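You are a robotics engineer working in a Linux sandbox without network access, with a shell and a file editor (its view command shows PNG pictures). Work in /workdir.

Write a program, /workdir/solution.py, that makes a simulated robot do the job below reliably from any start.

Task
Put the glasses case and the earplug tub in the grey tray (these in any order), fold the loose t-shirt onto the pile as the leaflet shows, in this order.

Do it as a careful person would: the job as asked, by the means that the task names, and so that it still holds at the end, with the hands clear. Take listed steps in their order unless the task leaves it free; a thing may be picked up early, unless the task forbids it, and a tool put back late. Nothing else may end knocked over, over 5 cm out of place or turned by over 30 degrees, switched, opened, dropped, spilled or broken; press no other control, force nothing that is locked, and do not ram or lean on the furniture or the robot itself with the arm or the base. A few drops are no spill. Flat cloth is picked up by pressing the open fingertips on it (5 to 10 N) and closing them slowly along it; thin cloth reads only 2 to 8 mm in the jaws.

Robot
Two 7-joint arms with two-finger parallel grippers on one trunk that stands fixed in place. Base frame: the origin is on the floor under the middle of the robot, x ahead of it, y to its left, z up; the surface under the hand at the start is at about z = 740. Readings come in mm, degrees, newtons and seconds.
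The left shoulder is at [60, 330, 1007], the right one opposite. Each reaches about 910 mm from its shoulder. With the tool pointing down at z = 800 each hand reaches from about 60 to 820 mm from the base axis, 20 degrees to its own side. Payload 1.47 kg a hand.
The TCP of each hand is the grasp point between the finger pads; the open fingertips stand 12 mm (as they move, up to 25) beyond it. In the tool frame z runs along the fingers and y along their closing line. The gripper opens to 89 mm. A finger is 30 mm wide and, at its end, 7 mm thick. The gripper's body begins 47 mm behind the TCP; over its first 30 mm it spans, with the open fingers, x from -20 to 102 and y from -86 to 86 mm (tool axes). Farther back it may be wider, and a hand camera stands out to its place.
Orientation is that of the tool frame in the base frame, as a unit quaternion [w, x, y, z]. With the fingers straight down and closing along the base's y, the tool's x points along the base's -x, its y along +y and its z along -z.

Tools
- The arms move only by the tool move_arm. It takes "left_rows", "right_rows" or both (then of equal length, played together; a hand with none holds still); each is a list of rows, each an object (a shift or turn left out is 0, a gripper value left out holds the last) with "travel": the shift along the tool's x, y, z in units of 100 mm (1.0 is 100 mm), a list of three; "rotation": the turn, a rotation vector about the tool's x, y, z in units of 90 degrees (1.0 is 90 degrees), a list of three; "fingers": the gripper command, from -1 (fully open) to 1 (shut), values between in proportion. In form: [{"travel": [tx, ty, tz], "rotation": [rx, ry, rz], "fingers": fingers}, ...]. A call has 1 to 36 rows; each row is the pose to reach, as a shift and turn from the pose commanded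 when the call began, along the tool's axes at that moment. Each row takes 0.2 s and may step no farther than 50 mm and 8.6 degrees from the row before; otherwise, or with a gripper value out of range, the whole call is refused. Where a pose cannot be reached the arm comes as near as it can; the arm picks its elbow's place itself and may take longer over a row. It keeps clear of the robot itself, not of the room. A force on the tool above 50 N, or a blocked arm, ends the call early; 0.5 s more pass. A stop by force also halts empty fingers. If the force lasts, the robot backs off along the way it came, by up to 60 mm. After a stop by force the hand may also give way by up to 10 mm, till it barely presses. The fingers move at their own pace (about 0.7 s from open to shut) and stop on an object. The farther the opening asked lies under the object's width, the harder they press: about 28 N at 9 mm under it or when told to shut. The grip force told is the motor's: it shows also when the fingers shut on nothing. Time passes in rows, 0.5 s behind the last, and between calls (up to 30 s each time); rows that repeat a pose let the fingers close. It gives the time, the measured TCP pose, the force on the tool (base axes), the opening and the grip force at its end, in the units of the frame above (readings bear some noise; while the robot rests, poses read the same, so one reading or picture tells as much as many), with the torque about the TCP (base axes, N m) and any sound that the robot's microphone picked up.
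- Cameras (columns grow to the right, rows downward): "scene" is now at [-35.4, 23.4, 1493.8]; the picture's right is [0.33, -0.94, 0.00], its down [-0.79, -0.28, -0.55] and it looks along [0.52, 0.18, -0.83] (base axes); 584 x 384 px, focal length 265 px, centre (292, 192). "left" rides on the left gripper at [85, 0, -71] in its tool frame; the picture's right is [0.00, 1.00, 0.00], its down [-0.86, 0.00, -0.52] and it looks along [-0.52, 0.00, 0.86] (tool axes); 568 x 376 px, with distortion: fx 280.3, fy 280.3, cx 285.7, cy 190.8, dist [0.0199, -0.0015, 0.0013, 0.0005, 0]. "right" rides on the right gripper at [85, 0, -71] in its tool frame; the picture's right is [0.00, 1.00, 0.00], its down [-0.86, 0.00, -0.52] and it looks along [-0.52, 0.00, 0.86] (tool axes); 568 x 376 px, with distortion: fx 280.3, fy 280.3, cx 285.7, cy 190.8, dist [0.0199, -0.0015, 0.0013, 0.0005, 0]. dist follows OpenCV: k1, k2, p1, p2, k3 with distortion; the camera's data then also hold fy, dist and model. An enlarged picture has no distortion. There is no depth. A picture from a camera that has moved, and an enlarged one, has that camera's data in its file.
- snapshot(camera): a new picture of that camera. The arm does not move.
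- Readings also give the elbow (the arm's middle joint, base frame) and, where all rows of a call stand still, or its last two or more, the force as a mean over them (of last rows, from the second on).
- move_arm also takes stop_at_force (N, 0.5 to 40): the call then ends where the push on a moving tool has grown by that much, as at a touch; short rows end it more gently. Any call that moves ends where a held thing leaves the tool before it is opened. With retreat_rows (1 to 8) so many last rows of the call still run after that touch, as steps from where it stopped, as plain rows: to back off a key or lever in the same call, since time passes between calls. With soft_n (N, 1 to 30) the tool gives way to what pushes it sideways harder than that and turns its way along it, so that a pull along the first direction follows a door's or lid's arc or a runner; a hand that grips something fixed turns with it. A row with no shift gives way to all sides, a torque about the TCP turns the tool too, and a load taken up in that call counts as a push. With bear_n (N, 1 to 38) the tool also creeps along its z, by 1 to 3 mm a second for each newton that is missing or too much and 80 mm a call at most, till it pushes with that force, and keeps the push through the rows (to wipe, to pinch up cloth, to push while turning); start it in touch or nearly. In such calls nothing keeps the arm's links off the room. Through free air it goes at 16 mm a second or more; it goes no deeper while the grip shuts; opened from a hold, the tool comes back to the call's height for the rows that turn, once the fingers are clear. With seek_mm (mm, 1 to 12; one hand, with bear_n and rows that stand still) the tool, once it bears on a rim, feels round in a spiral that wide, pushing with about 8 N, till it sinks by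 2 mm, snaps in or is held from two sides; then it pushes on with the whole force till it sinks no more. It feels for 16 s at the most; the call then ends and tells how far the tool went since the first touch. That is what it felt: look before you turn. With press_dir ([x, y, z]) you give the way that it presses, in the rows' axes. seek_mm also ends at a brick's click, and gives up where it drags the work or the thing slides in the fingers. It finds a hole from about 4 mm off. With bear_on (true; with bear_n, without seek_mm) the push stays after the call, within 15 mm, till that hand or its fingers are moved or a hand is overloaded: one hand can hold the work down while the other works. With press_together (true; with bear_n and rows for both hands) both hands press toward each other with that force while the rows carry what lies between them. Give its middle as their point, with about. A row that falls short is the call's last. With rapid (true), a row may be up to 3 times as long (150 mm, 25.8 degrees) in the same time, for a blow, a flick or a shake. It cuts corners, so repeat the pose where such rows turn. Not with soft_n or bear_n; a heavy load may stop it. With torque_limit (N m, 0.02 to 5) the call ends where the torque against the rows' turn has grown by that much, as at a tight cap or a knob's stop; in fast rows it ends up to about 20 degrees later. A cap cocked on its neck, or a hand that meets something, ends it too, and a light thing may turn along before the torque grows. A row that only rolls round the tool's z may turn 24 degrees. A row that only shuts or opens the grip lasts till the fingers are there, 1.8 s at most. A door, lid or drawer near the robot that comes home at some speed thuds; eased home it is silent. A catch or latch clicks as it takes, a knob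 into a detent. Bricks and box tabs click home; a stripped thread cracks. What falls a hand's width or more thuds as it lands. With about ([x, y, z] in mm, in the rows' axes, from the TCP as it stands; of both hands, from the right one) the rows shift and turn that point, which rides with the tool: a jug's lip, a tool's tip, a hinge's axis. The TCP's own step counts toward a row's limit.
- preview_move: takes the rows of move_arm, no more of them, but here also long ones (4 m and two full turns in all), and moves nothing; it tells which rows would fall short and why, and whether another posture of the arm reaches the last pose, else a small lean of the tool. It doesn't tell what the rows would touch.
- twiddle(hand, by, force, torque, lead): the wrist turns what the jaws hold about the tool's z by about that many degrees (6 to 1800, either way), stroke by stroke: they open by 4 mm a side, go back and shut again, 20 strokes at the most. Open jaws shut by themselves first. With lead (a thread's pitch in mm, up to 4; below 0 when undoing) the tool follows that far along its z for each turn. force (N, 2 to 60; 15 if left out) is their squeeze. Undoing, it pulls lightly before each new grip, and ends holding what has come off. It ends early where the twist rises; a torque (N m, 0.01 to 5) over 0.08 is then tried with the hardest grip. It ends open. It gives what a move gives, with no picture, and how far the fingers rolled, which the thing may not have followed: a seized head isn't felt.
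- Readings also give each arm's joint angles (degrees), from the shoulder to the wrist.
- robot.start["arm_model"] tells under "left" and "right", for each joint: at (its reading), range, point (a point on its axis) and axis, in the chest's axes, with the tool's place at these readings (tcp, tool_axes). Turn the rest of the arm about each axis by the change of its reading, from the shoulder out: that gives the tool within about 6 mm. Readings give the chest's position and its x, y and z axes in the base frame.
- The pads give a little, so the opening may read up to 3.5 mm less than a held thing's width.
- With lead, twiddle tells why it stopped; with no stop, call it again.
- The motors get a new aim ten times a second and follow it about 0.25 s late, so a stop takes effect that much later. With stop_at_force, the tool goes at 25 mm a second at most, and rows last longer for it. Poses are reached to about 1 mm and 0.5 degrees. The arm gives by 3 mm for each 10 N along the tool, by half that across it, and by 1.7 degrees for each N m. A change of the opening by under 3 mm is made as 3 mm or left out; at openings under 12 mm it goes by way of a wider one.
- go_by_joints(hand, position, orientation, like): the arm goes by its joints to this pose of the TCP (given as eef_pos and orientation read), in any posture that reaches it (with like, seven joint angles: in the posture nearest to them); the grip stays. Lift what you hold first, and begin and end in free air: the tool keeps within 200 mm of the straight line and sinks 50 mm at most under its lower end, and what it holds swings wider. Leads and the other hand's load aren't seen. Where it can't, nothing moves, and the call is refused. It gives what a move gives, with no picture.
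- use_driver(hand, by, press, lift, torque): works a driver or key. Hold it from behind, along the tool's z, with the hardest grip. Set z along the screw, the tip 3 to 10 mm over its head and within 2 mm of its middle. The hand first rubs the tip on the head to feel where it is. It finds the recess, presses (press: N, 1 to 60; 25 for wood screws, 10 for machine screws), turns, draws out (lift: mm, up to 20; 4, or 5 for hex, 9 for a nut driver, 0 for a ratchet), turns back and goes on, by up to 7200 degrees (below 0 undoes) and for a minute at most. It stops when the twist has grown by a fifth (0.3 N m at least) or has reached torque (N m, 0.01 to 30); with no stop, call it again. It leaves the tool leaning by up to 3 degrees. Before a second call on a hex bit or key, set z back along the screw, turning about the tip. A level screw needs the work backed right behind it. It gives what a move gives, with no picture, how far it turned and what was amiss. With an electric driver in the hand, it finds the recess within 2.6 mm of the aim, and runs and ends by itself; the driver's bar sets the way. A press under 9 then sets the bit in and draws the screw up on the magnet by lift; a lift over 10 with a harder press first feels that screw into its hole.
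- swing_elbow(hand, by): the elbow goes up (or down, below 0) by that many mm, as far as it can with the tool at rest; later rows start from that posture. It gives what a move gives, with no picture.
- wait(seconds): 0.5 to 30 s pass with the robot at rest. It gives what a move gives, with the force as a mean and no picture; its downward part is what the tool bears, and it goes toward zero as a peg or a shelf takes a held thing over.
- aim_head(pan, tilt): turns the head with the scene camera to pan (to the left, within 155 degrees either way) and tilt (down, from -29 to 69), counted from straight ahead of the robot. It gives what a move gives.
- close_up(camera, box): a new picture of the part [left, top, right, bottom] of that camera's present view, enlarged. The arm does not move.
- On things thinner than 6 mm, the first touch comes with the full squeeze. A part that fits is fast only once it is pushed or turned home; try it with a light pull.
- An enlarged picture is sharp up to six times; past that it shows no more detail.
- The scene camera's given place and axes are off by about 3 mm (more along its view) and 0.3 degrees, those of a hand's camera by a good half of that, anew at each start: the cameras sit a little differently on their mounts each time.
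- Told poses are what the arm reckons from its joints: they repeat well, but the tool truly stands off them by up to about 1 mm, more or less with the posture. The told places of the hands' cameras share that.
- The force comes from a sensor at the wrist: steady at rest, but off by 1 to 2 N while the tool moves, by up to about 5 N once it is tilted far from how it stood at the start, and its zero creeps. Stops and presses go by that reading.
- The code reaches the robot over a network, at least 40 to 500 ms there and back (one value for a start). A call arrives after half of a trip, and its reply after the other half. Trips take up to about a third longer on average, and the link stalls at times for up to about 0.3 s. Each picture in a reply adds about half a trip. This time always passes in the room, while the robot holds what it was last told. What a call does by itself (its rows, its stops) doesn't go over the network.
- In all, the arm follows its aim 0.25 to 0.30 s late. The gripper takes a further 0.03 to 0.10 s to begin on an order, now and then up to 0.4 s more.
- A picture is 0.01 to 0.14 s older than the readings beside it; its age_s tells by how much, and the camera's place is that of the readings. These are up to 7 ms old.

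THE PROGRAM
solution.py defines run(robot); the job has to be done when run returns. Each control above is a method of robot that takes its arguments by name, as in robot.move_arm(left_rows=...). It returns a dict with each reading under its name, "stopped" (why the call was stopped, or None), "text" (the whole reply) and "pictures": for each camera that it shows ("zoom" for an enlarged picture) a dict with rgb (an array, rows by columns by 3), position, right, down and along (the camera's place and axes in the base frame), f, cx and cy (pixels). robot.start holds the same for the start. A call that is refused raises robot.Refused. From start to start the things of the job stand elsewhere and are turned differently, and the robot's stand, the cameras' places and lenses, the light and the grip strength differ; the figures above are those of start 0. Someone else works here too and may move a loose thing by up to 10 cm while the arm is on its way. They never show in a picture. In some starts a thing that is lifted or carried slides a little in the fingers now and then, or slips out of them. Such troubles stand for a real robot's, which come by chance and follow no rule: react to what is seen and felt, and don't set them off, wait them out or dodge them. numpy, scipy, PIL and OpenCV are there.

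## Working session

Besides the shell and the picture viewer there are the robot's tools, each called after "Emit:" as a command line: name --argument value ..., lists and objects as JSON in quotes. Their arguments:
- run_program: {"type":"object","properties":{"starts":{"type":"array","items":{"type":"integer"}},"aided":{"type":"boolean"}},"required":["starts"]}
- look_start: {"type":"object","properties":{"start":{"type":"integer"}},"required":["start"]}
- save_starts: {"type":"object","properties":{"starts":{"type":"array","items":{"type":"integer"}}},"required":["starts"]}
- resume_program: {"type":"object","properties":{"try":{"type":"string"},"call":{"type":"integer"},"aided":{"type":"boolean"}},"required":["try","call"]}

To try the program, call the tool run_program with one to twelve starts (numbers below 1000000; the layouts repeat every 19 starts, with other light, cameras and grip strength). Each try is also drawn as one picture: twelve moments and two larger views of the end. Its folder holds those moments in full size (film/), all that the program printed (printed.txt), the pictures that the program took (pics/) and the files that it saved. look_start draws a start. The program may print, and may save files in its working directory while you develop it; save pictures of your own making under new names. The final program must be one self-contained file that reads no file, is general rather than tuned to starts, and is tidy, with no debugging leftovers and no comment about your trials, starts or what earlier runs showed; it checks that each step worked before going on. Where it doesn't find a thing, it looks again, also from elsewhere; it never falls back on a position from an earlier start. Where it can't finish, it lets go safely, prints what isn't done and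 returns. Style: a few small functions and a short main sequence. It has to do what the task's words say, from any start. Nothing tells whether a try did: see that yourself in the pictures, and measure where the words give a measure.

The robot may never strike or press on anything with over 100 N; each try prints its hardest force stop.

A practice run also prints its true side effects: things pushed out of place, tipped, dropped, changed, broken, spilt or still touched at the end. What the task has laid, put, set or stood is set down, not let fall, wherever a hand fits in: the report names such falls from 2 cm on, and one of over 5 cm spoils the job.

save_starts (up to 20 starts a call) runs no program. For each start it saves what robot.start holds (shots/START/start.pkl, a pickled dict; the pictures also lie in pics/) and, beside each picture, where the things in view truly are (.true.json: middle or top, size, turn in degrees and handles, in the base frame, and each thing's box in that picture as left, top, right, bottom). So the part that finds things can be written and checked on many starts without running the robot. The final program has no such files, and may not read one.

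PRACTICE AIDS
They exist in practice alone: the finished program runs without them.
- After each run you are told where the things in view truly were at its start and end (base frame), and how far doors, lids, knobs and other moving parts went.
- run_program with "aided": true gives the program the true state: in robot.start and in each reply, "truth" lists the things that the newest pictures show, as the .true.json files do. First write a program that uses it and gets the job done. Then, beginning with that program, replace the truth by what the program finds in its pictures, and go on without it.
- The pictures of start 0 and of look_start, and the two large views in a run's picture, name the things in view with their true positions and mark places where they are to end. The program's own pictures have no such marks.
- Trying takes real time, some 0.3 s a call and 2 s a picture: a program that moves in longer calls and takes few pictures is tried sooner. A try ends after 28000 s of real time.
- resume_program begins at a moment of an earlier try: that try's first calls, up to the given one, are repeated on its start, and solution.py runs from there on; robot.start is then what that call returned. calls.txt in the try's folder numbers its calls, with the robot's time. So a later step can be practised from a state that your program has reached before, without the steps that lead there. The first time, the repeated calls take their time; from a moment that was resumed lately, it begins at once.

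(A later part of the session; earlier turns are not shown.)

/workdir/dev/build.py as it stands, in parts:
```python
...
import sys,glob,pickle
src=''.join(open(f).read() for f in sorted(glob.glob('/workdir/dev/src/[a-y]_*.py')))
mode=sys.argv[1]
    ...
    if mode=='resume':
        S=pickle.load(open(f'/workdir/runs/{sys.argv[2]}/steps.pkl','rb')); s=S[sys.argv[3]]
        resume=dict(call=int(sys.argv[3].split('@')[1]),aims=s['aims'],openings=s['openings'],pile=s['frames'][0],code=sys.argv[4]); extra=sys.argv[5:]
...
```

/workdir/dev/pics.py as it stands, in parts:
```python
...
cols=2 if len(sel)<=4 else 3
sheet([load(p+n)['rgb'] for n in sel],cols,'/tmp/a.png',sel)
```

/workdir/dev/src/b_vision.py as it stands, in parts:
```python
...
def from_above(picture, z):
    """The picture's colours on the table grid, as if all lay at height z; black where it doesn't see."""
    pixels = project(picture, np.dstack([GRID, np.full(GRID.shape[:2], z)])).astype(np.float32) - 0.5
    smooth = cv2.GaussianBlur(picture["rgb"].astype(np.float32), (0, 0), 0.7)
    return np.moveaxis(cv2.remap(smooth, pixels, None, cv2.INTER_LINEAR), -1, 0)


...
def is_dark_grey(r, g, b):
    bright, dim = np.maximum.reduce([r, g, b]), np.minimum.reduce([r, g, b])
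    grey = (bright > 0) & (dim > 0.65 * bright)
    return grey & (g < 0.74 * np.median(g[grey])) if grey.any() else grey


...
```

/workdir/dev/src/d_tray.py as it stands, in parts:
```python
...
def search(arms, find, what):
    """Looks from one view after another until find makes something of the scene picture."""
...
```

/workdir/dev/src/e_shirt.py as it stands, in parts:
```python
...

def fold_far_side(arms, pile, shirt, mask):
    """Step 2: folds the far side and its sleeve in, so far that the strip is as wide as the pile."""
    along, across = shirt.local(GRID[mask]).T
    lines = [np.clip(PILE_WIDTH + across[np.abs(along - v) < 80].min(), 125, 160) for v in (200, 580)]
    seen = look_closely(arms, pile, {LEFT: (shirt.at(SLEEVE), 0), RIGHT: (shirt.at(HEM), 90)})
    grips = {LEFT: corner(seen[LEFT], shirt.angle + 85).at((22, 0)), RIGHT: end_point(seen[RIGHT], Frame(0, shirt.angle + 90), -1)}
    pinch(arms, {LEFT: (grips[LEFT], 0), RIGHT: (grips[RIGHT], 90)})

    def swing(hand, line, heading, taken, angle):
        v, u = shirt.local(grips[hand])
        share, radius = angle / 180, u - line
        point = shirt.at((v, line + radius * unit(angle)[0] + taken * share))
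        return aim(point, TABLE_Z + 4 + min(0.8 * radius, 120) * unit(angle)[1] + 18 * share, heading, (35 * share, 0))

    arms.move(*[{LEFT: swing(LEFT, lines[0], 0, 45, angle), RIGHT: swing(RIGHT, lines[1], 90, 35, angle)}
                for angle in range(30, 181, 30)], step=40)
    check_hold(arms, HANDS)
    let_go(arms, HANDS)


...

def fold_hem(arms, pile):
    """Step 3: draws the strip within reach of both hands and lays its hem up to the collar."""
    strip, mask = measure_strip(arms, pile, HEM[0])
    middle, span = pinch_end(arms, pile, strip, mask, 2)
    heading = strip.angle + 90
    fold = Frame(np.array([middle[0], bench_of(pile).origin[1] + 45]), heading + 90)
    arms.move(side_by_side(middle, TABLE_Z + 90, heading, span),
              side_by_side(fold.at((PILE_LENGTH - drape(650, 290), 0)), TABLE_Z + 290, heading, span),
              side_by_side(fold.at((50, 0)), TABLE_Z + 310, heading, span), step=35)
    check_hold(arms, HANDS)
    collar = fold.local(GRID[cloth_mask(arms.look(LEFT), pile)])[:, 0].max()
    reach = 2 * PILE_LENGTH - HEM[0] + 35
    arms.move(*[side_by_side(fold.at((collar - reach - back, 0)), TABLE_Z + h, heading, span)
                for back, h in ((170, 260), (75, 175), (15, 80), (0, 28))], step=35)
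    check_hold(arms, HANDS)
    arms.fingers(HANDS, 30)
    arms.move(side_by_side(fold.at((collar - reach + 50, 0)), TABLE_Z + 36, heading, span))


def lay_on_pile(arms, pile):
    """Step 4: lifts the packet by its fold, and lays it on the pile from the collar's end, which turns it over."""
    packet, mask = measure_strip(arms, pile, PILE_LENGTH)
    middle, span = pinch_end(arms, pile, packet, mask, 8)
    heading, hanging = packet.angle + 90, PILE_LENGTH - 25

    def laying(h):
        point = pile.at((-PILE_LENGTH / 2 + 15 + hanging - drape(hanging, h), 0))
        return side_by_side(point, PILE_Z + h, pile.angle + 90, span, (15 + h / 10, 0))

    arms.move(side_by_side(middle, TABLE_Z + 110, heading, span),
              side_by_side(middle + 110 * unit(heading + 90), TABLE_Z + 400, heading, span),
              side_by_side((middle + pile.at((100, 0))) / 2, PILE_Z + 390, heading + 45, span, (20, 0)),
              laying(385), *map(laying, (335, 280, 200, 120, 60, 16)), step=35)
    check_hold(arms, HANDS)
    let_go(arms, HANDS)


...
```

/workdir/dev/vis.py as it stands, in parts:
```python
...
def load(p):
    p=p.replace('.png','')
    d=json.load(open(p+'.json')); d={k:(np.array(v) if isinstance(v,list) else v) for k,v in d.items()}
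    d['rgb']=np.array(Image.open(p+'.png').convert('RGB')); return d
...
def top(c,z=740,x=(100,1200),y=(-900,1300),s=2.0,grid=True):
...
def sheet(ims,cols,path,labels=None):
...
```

```bash
cd /workdir; ls runs/025_start0/pics | tr '\n' ' ' | cut -c1-900; echo; cut -c1-210 runs/025_start0/log.txt | sed -n '1,40p'
```

```text
000_left.json 000_left.png 000_right.json 000_right.png 000_scene.json 000_scene.png 007_scene.json 007_scene.png 009_right.json 009_right.png 014_scene.json 014_scene.png 015_zoom.json 015_zoom.png 017_right.json 017_right.png 018_right.json 018_right.png 023_scene.json 023_scene.png 026_right.json 026_right.png 029_right.json 029_right.png 032_right.json 032_right.png 034_right.json 034_right.png 036_right.json 036_right.png 051_scene.json 051_scene.png 052_zoom.json 052_zoom.png 054_right.json 054_right.png 056_right.json 056_right.png 061_scene.json 061_scene.png 062_zoom.json 062_zoom.png 064_right.json 064_right.png 065_right.json 065_right.png 071_scene.json 071_scene.png 075_right.json 075_right.png 077_right.json 077_right.png 091_scene.json 091_scene.png 092_zoom.json 092_zoom.png 094_right.json 094_right.png 095_right.json 095_right.png 100_scene.json 100_scene.png 101_zoom.js

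   1 go_by_joints n0 t=3.6 rt=2 |r [ 450. -250. 1054.] F[ 0.  0. -0.] w89.0 J[ 12. -16.   0. 119.   0.  77.   2.]   
   2 go_by_joints n0 t=7.3 rt=4 |l [ 450.  400. 1054.] F[-0. -0. -0.] w89.0 J[-10. -16.  -0. 119.  -0.  77.  -0.]   
> locate_pile @2 
   3 move_arm n1 t=8.2 rt=5 |l [ 451.  400. 1054.] F[ 0. -0.  0.] w89.0 J[-10. -16.  -1. 119.  -0.  77.  -0.] |r [ 450. -250. 1054.] F[-0.  0. -0.] w89.0 J[ 11. -16.   0. 119.   0.  77.   2.]   
   4 move_arm n8 t=10.6 rt=6 |l [ 278.  700. 1079.] F[ 0.  0. -0.] w89.0 J[-28. -11. -28. 109.  -5.  81. -15.] |r [ 290. -450. 1124.] F[0. 0. 0.] w89.0 J[ -3. -43. -15. 125. -10.  96.  -5.]   
   5 aim_head 
   6 snapshot scene
  = fit_outline (F([ 456. -112.],0.1),0.99)
  = find_pile F([ 456. -112.],0.1)
   7 move_arm n14 t=16.7 rt=10 |r [ 467.   38. 1102.] F[-0.  0. -0.] w89.0 J[ 31.  16.  14.  74.  -4.  90. -45.]   
   8 snapshot right
  = fit_outline (F([ 450. -112.],-0.0),0.99)
  = find_pile F([ 450. -112.],-0.0)
  = locate_pile F([ 450. -112.],-0.0)
> stow @8 earplug tub F([ 450. -112.],-0.0)
   9 move_arm n1 t=18.9 rt=12 |l [ 280.  700. 1080.] F[-0. -0.  0.] w89.0 J[-28. -11. -28. 108.  -5.  81. -15.] |r [ 465.   38. 1104.] F[ 0.  0. -0.] w89.0 J[ 31.  16.  14.  75.  -4.  90. -46.]   
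   10 move_arm n14 t=22.7 rt=14 |l [ 280.  700. 1079.] F[ 0. -0.  0.] w89.0 J[-28. -11. -28. 109.  -5.  81. -15.] |r [ 288. -449. 1122.] F[-0.  0. -0.] w89.0 J[ -3. -43. -14. 126. -10.  96.  -4.]   
   11 aim_head 
   12 snapshot scene
   13 close_up scene
      truth {'top_z': 815.0, 'own_corners': [[383.0, 340.0, 761.0], [433.0, 302.0, 759.0], [383.0, 331.0, 741.0], [348.0, 510.0, 741.0]], 'neck': [558.0, 447.0, 741.0]}
  = find_tray F([718. -81.],90.0)
   14 move_arm n14 t=28.2 rt=18 |r [705. -62. 984.] F[-0. -0. -0.] w89.0 J[ 21.  43.   3.  56.  -2.  74. -66.]   
   15 snapshot right
  = find_tray F([707. -82.],90.0)
   16 snapshot right
  = find_thing (F([ 471. -101.],66.8),744.00)
   17 move_arm n1 t=30.0 rt=20 |l [ 280.  700. 1081.] F[0. 0. 0.] w89.0 J[-28. -11. -28. 109.  -6.  81. -14.] |r [705. -63. 983.] F[-0. -0. -1.] w89.0 J[ 21.  42.   3.  57.  -2.  72. -66.]   
   18 move_arm n14 t=33.7 rt=22 |l [ 280.  700. 1080.] F[-0. -0.  0.] w89.0 J[-28. -11. -28. 108.  -5.  81. -15.] |r [ 289. -450. 1126.] F[-0.  0.  0.] w89.0 J[ -2. -43. -15. 125. -10.  97.  -4.]   
   19 aim_head 
   20 snapshot scene
  = find_thing (F([489. -80.],180.0),779.00)
> pick_up @20 earplug tub F([ 450. -112.],-0.0) F([489. -80.],180.0)
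   21 move_arm n14 t=38.8 rt=25 |r [490. -82. 931.] F[0. 0. 0.] w89.0 J[ 30.   8.   0. 114.  -0.  59. -60.]   
   22 move_arm n1 t=39.9 rt=26 |r [490. -82. 931.] F[ 0. -0. -0.] w80.0 J[ 30.   7.   0. 114.  -0.  59. -60.]   
   23 snapshot right
  = find_thing (F([486. -82.],45.0),779.00)
  = find_thing (F([ 377. -101.],102.1),779.00)
   24 move_arm n13 t=43.7 rt=29 |r [487. -81. 868.] F[-0.  0.  0.] w80.0 J[ 32.  11.  -2. 120.   1.  48.  18.]   
   25 snapshot right
```

```bash
cd /workdir; cat > dev/stages.py <<'E'
"""stages.py RUN [step,step,...] [starts] [mm/px] -> /tmp/a.png : the zoom picture that follows each step"""
import sys,glob,re,pickle; sys.path.insert(0,'/workdir/dev')
from vis import *
run=sys.argv[1]; steps=(sys.argv[2] if len(sys.argv)>2 else 'stretch_out,turn_over,fold_far_side,fold_hem,lay_on_pile').split(',')
dirs=sorted(glob.glob(f'/workdir/runs/{run}_start*'),key=lambda d:int(d.split('start')[-1]))
if len(sys.argv)>3 and sys.argv[3]!='all': dirs=[d for d in dirs if d.split('start')[-1] in sys.argv[3].split(',')]
S=float(sys.argv[4]) if len(sys.argv)>4 else 2.4
def pictures(d):
    "call number -> picture, from the order of the log"
    calls=[int(m.group(1)) for m in re.finditer(r'^   (\d+) (snapshot|close_up)',open(d+'/log.txt').read(),re.M)]
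    pics=[p for p in sorted(glob.glob(d+'/pics/*.png'),key=lambda p:int(p.split('/')[-1].split('_')[0])) if not p.split('/')[-1].startswith('000')]
    return list(zip(calls,pics[len(pics)-len(calls):] if len(pics)>=len(calls) else pics))
rows=[]
for d in dirs:
    log=open(d+'/log.txt').read(); P=pictures(d)
    px,py=next(v['frames'][0][0] for v in pickle.load(open(d+'/steps.pkl','rb')).values() if v['frames'])
    row=[]
    for st in steps:
        at=[int(x) for x in re.findall(rf'^> {st} @(\d+)',log,re.M)]
        box={'lay_on_pile':((px-240,px+260),(py-220,py+220),785),'fold_hem':((px-240,px+260),(py+130,py+680),748),'fold_far_side':((px-240,px+260),(py+130,py+940),746)}.get(st,((px-240,px+340),(py+130,py+980),744))
        nxt=[p for c,p in P if at and c>at[-1]+3 and 'zoom' in p] or [p for c,p in P[-1:] if at]
        if nxt: im=top(load(nxt[0]),z=box[2],x=box[0],y=box[1],s=S)
        else: im=np.zeros((len(np.arange(*box[0],S)),len(np.arange(*box[1],S)),3),np.uint8)
        if st=='lay_on_pile':
            q=np.array([[px-183,py-143],[px+183,py-143],[px+183,py+143],[px-183,py+143]])
            cv2.polylines(im,[np.int32(np.c_[(box[1][1]-q[:,1])/S,(box[0][1]-q[:,0])/S])],True,(0,0,255),1)
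        row.append(im)
    h=max(i.shape[0] for i in row); im=np.ascontiguousarray(np.hstack([np.pad(i,((0,h-i.shape[0]+2),(0,2),(0,0))) for i in row]))
    cv2.putText(im,d.split('start')[-1],(30,30),0,0.7,(255,0,255),2); rows.append(im)
sheet(rows,max(1,min(len(rows),1750//rows[0].shape[1])),'/tmp/a.png')
E
python3 dev/stages.py 025
```

```text
(no output)
```

View /tmp/a.png

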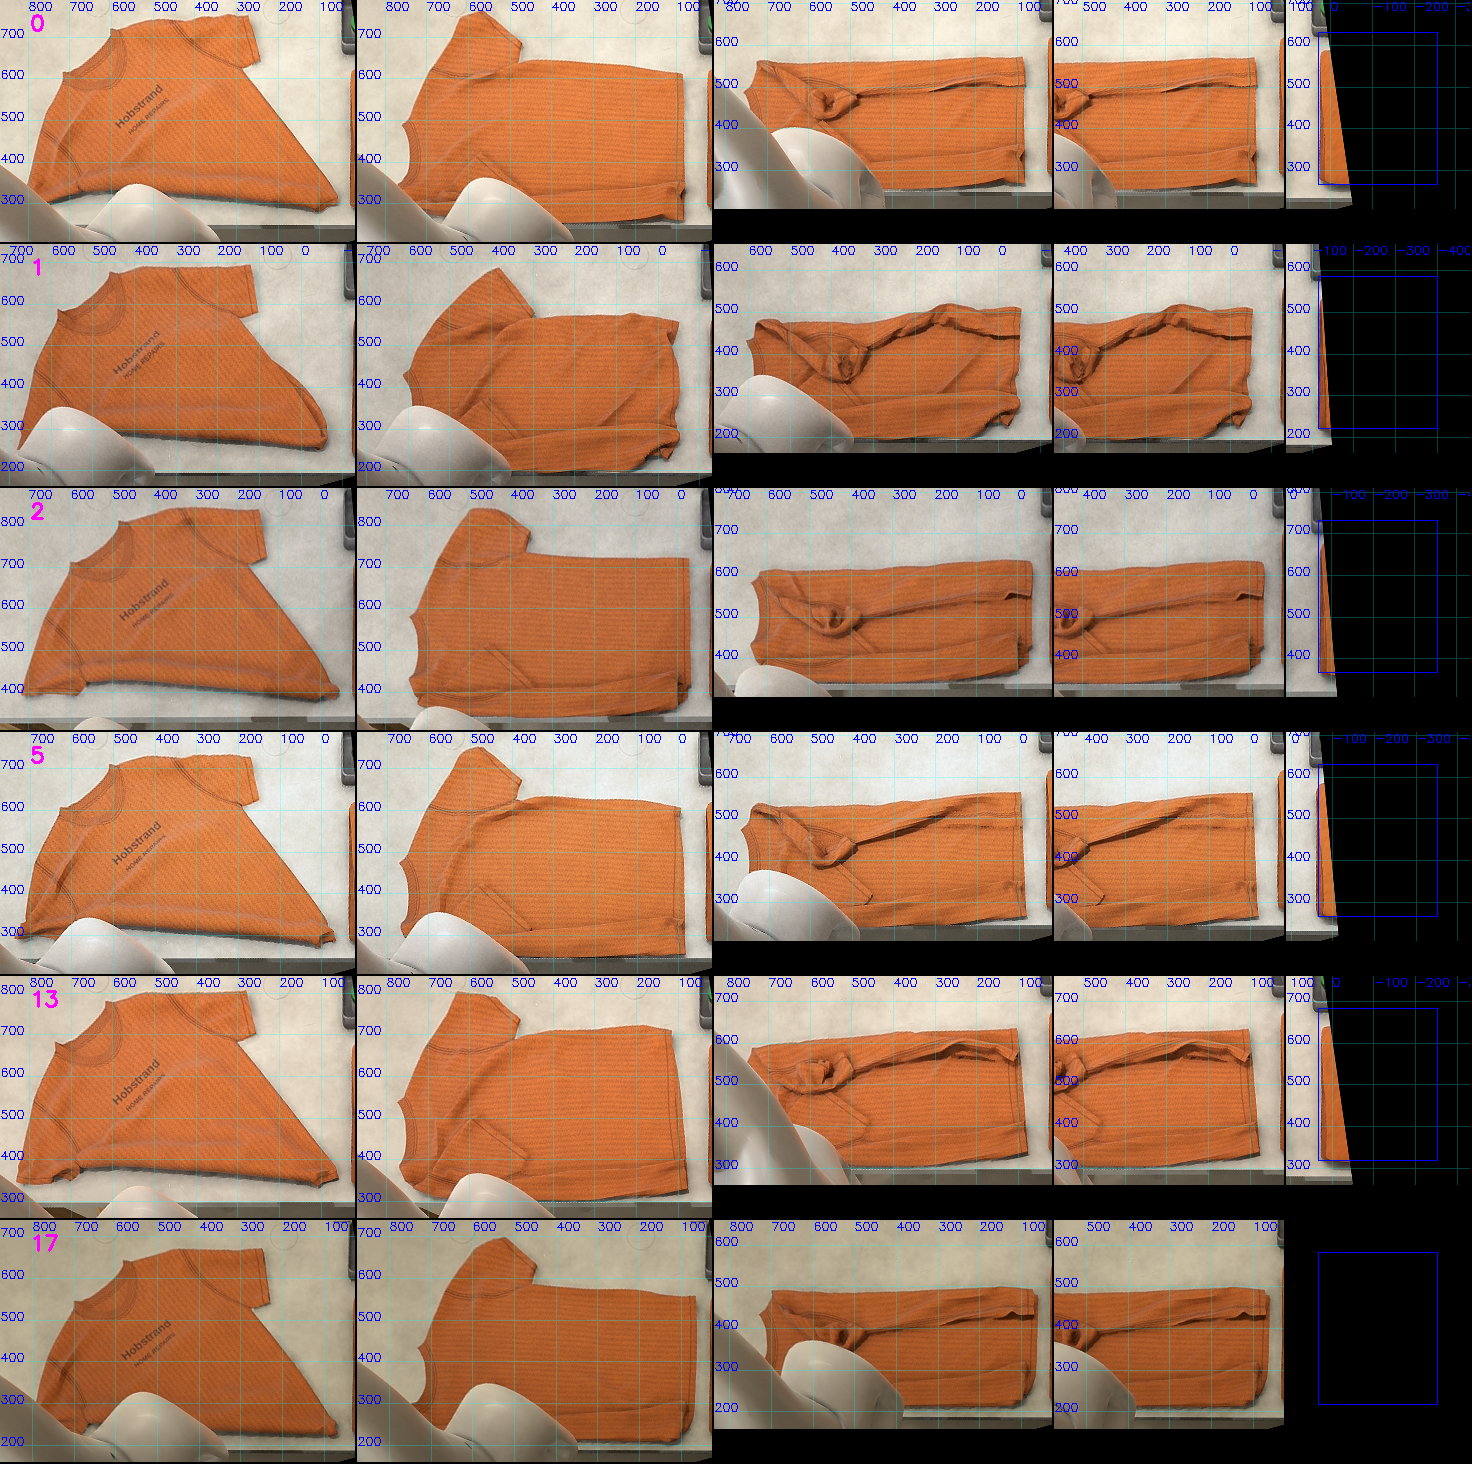

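```bash
cd /workdir; python3 - <<'E'
s=open('dev/stages.py').read()
s=s.replace("nxt=[p for c,p in P if at and c>at[-1]+3 and 'zoom' in p]","nxt=[p for c,p in P if at and c>at[-1]+(8 if st in('fold_hem','lay_on_pile') else 3) and 'zoom' in p]")
open('dev/stages.py','w').write(s)
E
python3 dev/stages.py 025 fold_hem,lay_on_pile all 1.7; cat > dev/lg.py <<'E'
"""lg.py RUN START from_step [n] : compact log"""
import sys,re
L=open(f'/workdir/runs/{sys.argv[1]}_start{sys.argv[2]}/log.txt').read().split('\n')
i=[k for k,l in enumerate(L) if l.startswith('> '+sys.argv[3])][0]; n=int(sys.argv[4]) if len(sys.argv)>4 else 30
J='J' in sys.argv[5:]
for l in L[i:i+n]:
    if re.search(r'snapshot|aim_head|close_up|fit_outline',l): continue
    if not J: l=re.sub(r' J\[[^\]]*\]','',l)
    l=re.sub(r'\.(?=[ \]])','',l); l=re.sub(r'\.0(?=[,\]])','',l); l=re.sub(r' +',' ',l).replace('[ ','[').replace('move_arm ',''); l=re.sub(r' rt=\d+','',l)
    print(l[:330])
E
python3 dev/lg.py 025 5 lay_on_pile 40 J; python3 dev/lg.py 025 17 fold_hem 30 J
```

```text
> lay_on_pile @141 F([448 -208],0.3)
> measure_strip @141 F([448 -208],0.3) 362.00
 142 n3 t=305.1 |l [513 392 904] F[-0 0 -0] w29.6 J[-115 -7 106 125 9 53 -12] |r [264 376 903] F[-0 -0 -0] w29.6 J[66 51 15 57 -13 62 77] 
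 143 n20 t=310.7 |l [280 699 1082] F[-0 0 -0] w29.6 J[-154 34 116 106 -30 90 7] |r [288 -449 1126] F[-0 -1 0] w29.6 J[31 -53 -30 124 -24 104 16] 
 truth {'top_z': 787, 'own_corners': [[498, 372, 746], [334, 325, 761], [421, 213, 745], [443, 224, 761]], 'neck': [406, 378, 742]}
 = measure_strip (F([407 222],-90.8))
 = end_point [547 60]
 = end_point [261 52]
 147 n16 t=317.6 |l [549 60 886] F[0 0 -0] w29.6 J[-125 -24 150 102 14 57 19] |r [261 52 890] F[-0 -0 -0] w29.6 J[50 -1 12 132 1 49 62] 
 = end_point [519 52]
 = end_point [261 46]
 150 n4 t=320.5 |l [519 61 777] F[0 0 2] w47.6 J[-125 -31 154 113 20 41 16] |r [262 55 776] F[0 -0 1] w47.6 J[51 14 11 136 -6 30 67] 
 151 n5 t=322.4 |l [520 61 774] F[-1 0 6] w48.0 J[-125 -31 153 113 20 41 16] |r [262 56 771] F[-0 -0 5] w48.0 J[51 14 11 137 -6 29 68] 
 152 n4 t=329.7 |l [521 60 776] F[-1 1 9] w8.8 J[-125 -31 153 113 21 40 15] |r [263 57 773] F[-0 0 9] w7.2 J[51 14 11 136 -7 29 68] 
 153 n35 t=334.1 |l [521 152 1126] F[-1 0 -1] w7.2 J[-138 -5 158 85 2 91 18] |r [265 150 1108] F[0 -0 -1] w6.0 J[52 11 17 81 -3 89 70] NOTE right hand out of reach, approached as far as the arm can: row 11 (row 11: the arm would meet the other arm; short by 19.0 mm and 0.0 degrees)
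 154 n35 t=335.9 |l [521 165 1164] F[-1 1 -1] w7.2 J[-148 -6 166 77 1 97 18] |r [262 160 1140] F[0 -0 -1] w6.0 J[54 14 17 71 -4 96 71] NOTE right hand out of reach, approached as far as the arm can: row 2 (row 2: the arm would meet the other arm; short by 26.0 mm and 0.0 degrees)
 155 n35 t=337.7 |l [521 166 1165] F[-1 0 -1] w7.2 J[-148 -6 166 77 1 97 18] |r [262 160 1141] F[0 -1 -1] w6.0 J[54 14 17 71 -4 96 71] NOTE right hand out of reach, approached as far as the arm can: row 1 (row 1: the arm would meet the other arm; short by 23.0 mm and 0.0 degrees)
 156 n35 t=338.7 |l [521 166 1164] F[-1 -0 -1] w7.2 J[-148 -6 166 77 2 97 17] |r [262 161 1143] F[0 -0 -1] w6.0 J[54 15 17 70 -4 96 71] NOTE right hand out of reach, approached as far as the arm can: row 1 (row 1: the arm would meet the other arm; short by 23.0 mm and 0.0 degrees)
Traceback (most recent call last):
 File "solution.py", line 803, in run
 else: _run(p)
 ~~~~^^^
 File "solution.py", line 730, in run
 fold_shirt(arms, pile)
 ~~~~~~~~~~^^^^^^^^^^^^
 File "solution.py", line 786, in g
 r = f(*a, **k)
 File "solution.py", line 720, in fold_shirt
 lay_on_pile(arms, pile)
 ~~~~~~~~~~~^^^^^^^^^^^^
 File "solution.py", line 786, in g
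 r = f(*a, **k)
 File "solution.py", line 709, in lay_on_pile
 arms.move(side_by_side(middle, TABLE_Z + 110, heading, span),
 ~~~~~~~~~^^^^^^^^^^^^^^^^^^^^^^^^^^^^^^^^^^^^^^^^^^^^^^^^^^^^
> fold_hem @125 F([400 -102],0.1)
> measure_strip @125 F([400 -102],0.1) 682.00
 126 n1 t=237.4 |l [366 548 899] F[0 0 -0] w32.0 J[-50 -25 9 161 60 30 -92] |r [430 101 899] F[0 0 -0] w32.0 J[28 16 31 118 -60 44 10] 
 127 n15 t=241.8 |l [280 699 1079] F[-0 -0 0] w32.0 J[-79 -10 18 109 3 81 -22] |r [291 -451 1124] F[0 1 0] w32.0 J[-2 -42 -15 125 -10 96 -4] 
 truth {'top_z': 781, 'own_corners': [[456, 78, 754], [315, 94, 746], [343, 572, 745], [390, 561, 751]], 'neck': [370, 724, 742]}
 = measure_strip (F([358 396],-90.0))
 = end_point [472 62]
 = end_point [244 80]
 131 n16 t=248.8 |l [472 63 891] F[0 0 0] w32.0 J[-12 13 47 119 -12 53 42] |r [245 80 888] F[0 0 0] w32.0 J[6 4 61 128 -5 50 69] 
 = end_point [476 68]
 = end_point [242 90]
 134 n4 t=250.9 |l [477 71 776] F[0 2 2] w47.6 J[-6 28 39 123 -27 38 51] |r [242 91 775] F[-0 1 0] w48.0 J[20 25 46 130 -30 37 88] 
 135 n5 t=252.6 |l [476 69 775] F[-2 2 6] w48.0 J[-6 28 38 123 -28 38 51] |r [242 92 769] F[0 1 4] w48.4 J[21 26 45 130 -32 35 89] 
 136 n4 t=260.5 |l [476 70 771] F[0 0 1] w1.6 J[-6 28 38 123 -28 38 52] |r [242 95 771] F[-1 3 9] w6.0 J[21 26 45 129 -32 36 89] 
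 137 n15 t=264.4 |l [479 134 1074] F[0 0 0] w0.0 J[-19 -4 43 103 3 81 23] |r [243 135 1069] F[0 1 -1] w2.8 J[11 9 63 94 -8 82 75] 
Traceback (most recent call last):
 File "solution.py", line 803, in run
 else: _run(p)
 ~~~~^^^
 File "solution.py", line 730, in run
 fold_shirt(arms, pile)
 ~~~~~~~~~~^^^^^^^^^^^^
 File "solution.py", line 786, in g
 r = f(*a, **k)
 File "solution.py", line 719, in fold_shirt
```

View /tmp/a.png

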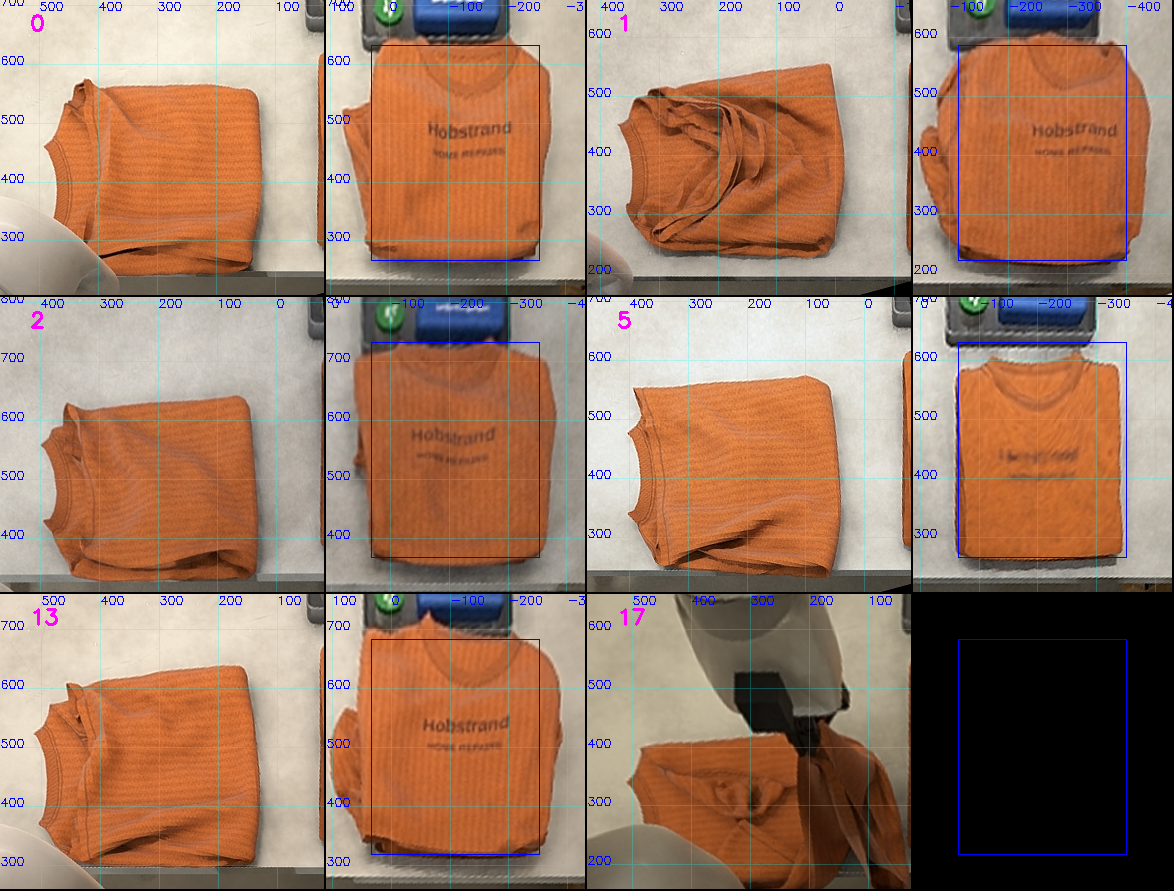

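```bash
cd /workdir; python3 dev/stages.py 025 fold_far_side,fold_hem 2,5 0.95; python3 dev/lg.py 025 5 trail 75 J | grep -v "^ truth\|corner\|= " | sed 's/F\[[^]]*\] //g; s/ t=[0-9.]*//' | cut -c1-170; python3 - <<'E'
import pickle
s=pickle.load(open('/workdir/shots/0/start.pkl','rb'))
print([j['range'] for j in s['arm_model']['right']['joints']] if 'joints' in s['arm_model']['right'] else s['arm_model']['right'])
E
```

```text
> trail @72 F([448 -208],0.3) 145.00
 73 n1 |l [280 700 1080] w88.8 J[-29 -10 -27 108 -4 82 -16] |r [707 -156 983] w66.4 J[22 41 -12 57 8 80 -79] 
 74 n14 |l [280 700 1080] w88.8 J[-29 -11 -27 108 -5 81 -15] |r [289 -449 1122] w66.4 J[8 -45 -20 125 -14 98 2] 
 78 n10 |l [408 445 888] w88.8 J[-5 -14 -13 145 -4 48 -49] 
 80 n4 |l [417 424 776] w42.4 J[-3 4 -12 150 3 27 -52] 
 81 n5 |l [419 425 766] w42.8 J[-3 6 -12 150 4 24 -53] 
 82 n4 |l [420 423 767] w4.0 J[-3 6 -12 149 4 25 -52] 
 83 n6 |l [416 425 1009] w4.0 J[-3 -21 -10 131 -4 70 -46] 
 84 n35 |l [494 385 1283] w4.0 J[-6 5 -1 57 -0 114 -7] 
 85 n9 |l [497 590 1094] w4.0 J[-20 6 -12 89 2 85 -32] 
> stretch_out @85 F([448 -208],0.3)
 87 n14 |r [488 35 890] w66.4 J[42 22 -2 102 1 57 -50] 
 89 n4 |r [483 46 777] w42.4 J[42 32 -1 106 1 42 -49] 
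 90 n5 |r [483 46 766] w42.8 J[42 34 -1 106 1 40 -49] 
 91 n4 |r [485 47 768] w3.2 J[42 34 -1 105 0 40 -49] 
 92 n3 |r [481 44 877] w3.2 J[42 24 0 101 0 56 -48] 
 93 n33 |l [309 700 800] w3.6 J[-46 12 -10 134 3 35 -148] |r [310 -16 799] w3.2 J[44 5 7 143 -1 32 -38] 
 94 n1 |l [309 700 800] w31.6 J[-46 12 -10 133 2 35 -148] |r [310 -16 799] w32.0 J[44 5 7 143 -1 32 -38] 
 95 n3 |l [310 699 903] w31.6 J[-46 0 -10 128 0 52 -146] |r [311 -16 904] w32.0 J[44 -8 8 137 1 51 -39] 
 96 n1 |l [311 699 905] w31.6 J[-46 0 -10 128 0 52 -146] |r [310 -15 904] w32.0 J[44 -8 8 137 1 52 -40] 
 97 n18 |l [280 698 1080] w31.6 J[-51 -10 -7 110 -1 80 -18] |r [288 -452 1122] w32.0 J[4 -44 -18 126 -12 97 -1] 
> turn_over @100 F([448 -208],0.3) F([650 565],-139.0)
 101 n13 |l [718 401 888] w31.6 J[-16 44 15 68 -11 70 40] |r [288 -60 889] w32.0 J[37 -16 12 147 4 49 -10] 
 104 n4 |l [706 394 778] w41.6 J[-16 49 15 78 -14 55 43] |r [295 -15 776] w42.0 J[38 8 15 145 -4 27 0] 
 105 n5 |l [707 393 766] w42.0 J[-16 50 15 78 -14 53 43] |r [295 -13 766] w42.8 J[38 10 15 145 -6 25 1] 
 106 n4 |l [708 394 767] w7.6 J[-16 50 14 79 -14 53 43] |r [296 -12 767] w3.6 J[38 9 15 145 -5 25 1] 
 107 n35 |l [428 599 1009] w4.0 J[-48 -20 3 141 45 40 15] |r [409 -4 1055] w2.8 J[34 -10 14 118 -13 61 -37] 
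 108 n9 |l [268 599 785] w4.0 J[-45 -4 -11 160 66 22 -28] |r [222 -4 811] w2.8 J[40 -6 27 154 -21 28 -4] 
 109 n6 |r [336 -3 784] w2.8 J[30 23 13 120 14 57 -57] 
 110 n1 |l [269 600 785] w32.0 J[-45 -4 -11 160 66 22 -28] |r [336 -3 784] w32.0 J[30 23 13 120 14 57 -57] 
 111 n3 |l [269 600 902] w32.0 J[-58 -28 -5 160 33 41 3] |r [334 -3 902] w32.0 J[29 10 14 115 15 74 -54] 
 112 n1 |l [271 599 900] w32.0 J[-58 -28 -5 160 33 40 4] |r [334 -3 902] w32.0 J[29 10 14 115 15 74 -54] 
 113 n14 |l [280 701 1081] w32.0 J[-57 -9 -3 108 -0 81 -19] |r [293 -450 1126] w32.0 J[-6 -41 -12 124 -8 96 -6] 
> fold_far_side @116 F([448 -208],0.3) F([393 671],-90.5)
 117 n14 |l [746 479 889] w32.0 J[-22 50 17 59 -13 67 -7] |r [623 -12 888] w32.0 J[23 40 9 74 -7 67 -57] 
{'at': [35.34, -10.55, 3.9, 110.61, 0.73, 79.85, -140.93], 'range': [[-175.0, 175.0], [-116.0, 118.0], [-175.0, 175.0], [-3.0, 181.0], [-175.0, 175.0], [-95.0, 178.0], [-175.0, 175.0]], 'point': [[60.0, -330.0, 0.0], [60.0, -330.0, 0.0], [16.2, -361.0, 288.0], [56.2, -328.3, 297.6], [328.0, -106.6, 313.9], [328.0, -106.6, 313.9], [387.1, -58.7, 217.0]], 'axis': [[0.0, 0.0, 1.0], [-0.5784, 0.8158, 0.0], [-0.1493, -0.1059, 0.9831], [-0.6316, 0.7752, -0.0125], [0.7647, 0.6202, -0.1752], [-0.6299, 0.7767, 0.0002], [0.0007, 0.0008, -1.0]], 'slides': [False, False, False, False, False, False, False], 'tcp': [387.2, -58.5, 67.2], 'tool_axes': [[-1.0, 0.0005, -0.0007], [0.0005, 1.0, 0.0008], [0.0007, 0.0008, -1.0]]}
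```

View /tmp/a.png

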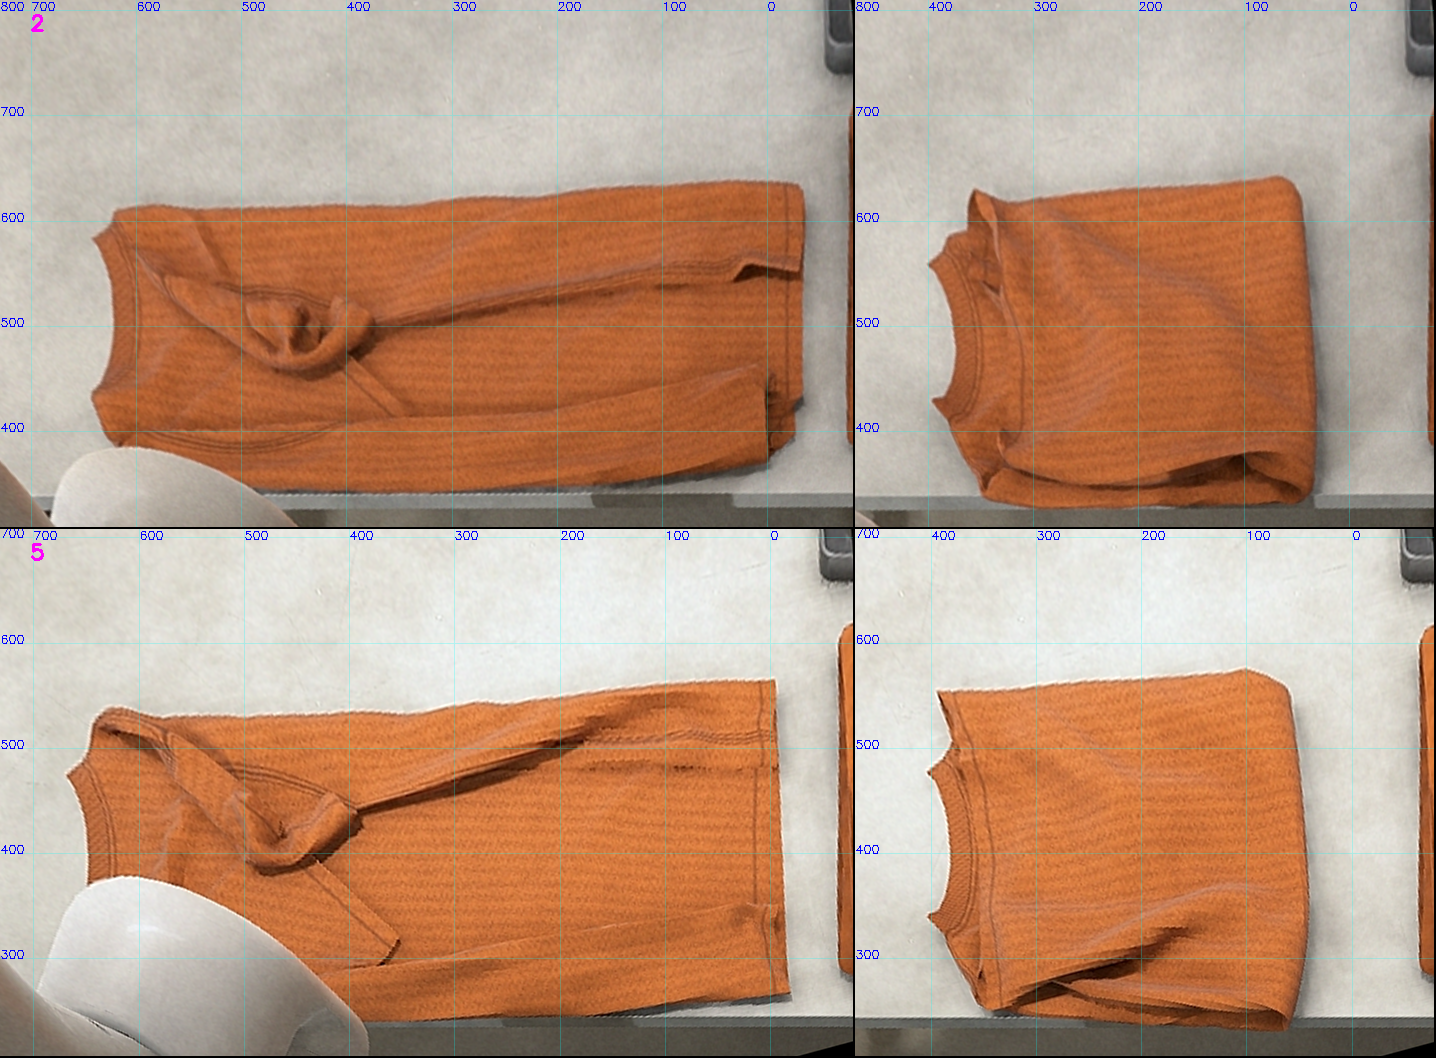

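```bash
cd /workdir; cat > /tmp/v4.py <<'E'
import sys,glob; sys.path.insert(0,'/workdir/dev')
from vis import load,top,sheet
exec(''.join(open('/workdir/dev/src/'+f).read() for f in ('a_head.py','b_vision.py','c_motion.py')))
ims=[]
for s,px in ((0,452),(2,552),(17,400)):
    p=sorted(glob.glob(f'/workdir/runs/025_start{s}/pics/0[12]*_right.png'))[0]; c=load(p); ims.append(c['rgb'])
sheet(ims,3,'/tmp/a.png')
E
python3 /tmp/v4.py; grep -h "find_tray" runs/025_start{0,1,2,5,13,17}/log.txt | tr -d '\n' | sed 's/  = find_tray//g' | fold -w 200
```

```text
 F([718. -81.],90.0) F([707. -82.],90.0) F([717. -80.],90.0) F([711. -81.],90.0) F([717. -80.],90.0) F([710. -81.],90.0) F([717. -80.],90.0) F([710. -83.],91.1) F([ 669. -231.],90.0) F([ 669. -233.],9
0.0) F([ 670. -231.],90.0) F([ 670. -234.],90.0) F([ 670. -231.],90.0) F([ 670. -233.],90.0) F([ 670. -231.],90.0) F([ 670. -234.],90.0) F([ 805. -183.],90.0) None F([ 801. -182.],90.7) None F([ 802. 
-182.],90.7) None F([ 801. -183.],90.0) F([ 793. -180.],91.4) F([ 719. -176.],90.0) F([ 716. -182.],90.0) F([ 718. -176.],90.0) F([ 718. -182.],88.7) F([ 719. -176.],90.0) F([ 718. -181.],88.5) F([ 71
8. -176.],90.0) F([ 717. -181.],90.0) F([771. -81.],90.0) F([764. -79.],90.0) F([771. -81.],90.0) None F([771. -81.],90.0) None F([771. -81.],90.0) None F([653. -87.],90.0) F([658. -87.],90.0) F([653.
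 -87.],90.0) F([659. -89.],90.0) F([654. -87.],90.0) None F([649. -87.],90.0) None
```

View /tmp/a.png

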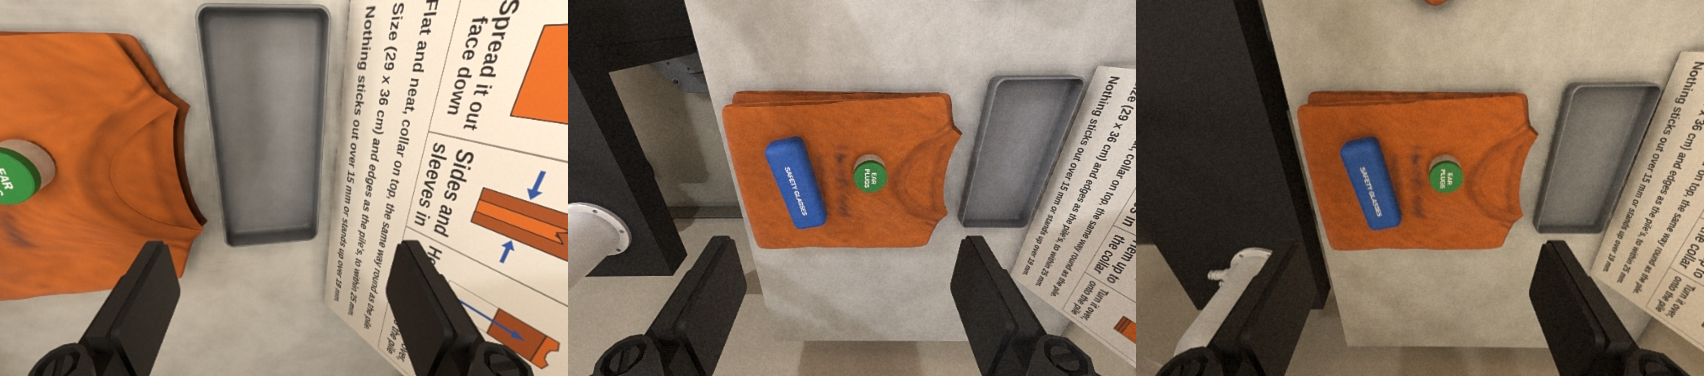

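```bash
cd /workdir; cat > /tmp/v4.py <<'E'
import sys,glob,re; sys.path.insert(0,'/workdir/dev')
from vis import load,top,sheet
exec(''.join(open('/workdir/dev/src/'+f).read() for f in ('a_head.py','b_vision.py','c_motion.py')))
ims=[]
for s,tx,ty in ((0,718,-80),(2,818,-180),(17,668,-80),(13,768,-80)):
    P=sorted(glob.glob(f'/workdir/runs/025_start{s}/pics/0*_zoom.png'))
    for z in (P[0],P[2]):
      n=int(z.split('/')[-1][:3]); p=[q for q in sorted(glob.glob(f'/workdir/runs/025_start{s}/pics/0*_right.png')) if int(q.split('/')[-1][:3])>n][0]; c=load(p)
      rgb=from_above(c,770); m=is_dark_grey(*rgb); im=np.moveaxis(rgb,0,-1).astype(np.uint8).copy(); im[m,0]=255
      i,j=int((tx-60)/2),int((ty+700)/2); im=cv2.resize(im[i-55:i+55,j-90:j+90][::-1,::-1],None,fx=2,fy=2,interpolation=0)
      cv2.rectangle(im,(180-130,110-60),(180+130,110+60),(0,255,0),1); ims.append(im)
sheet(ims,4,'/tmp/a.png')
E
python3 /tmp/v4.py
```

```text
(no output)
```

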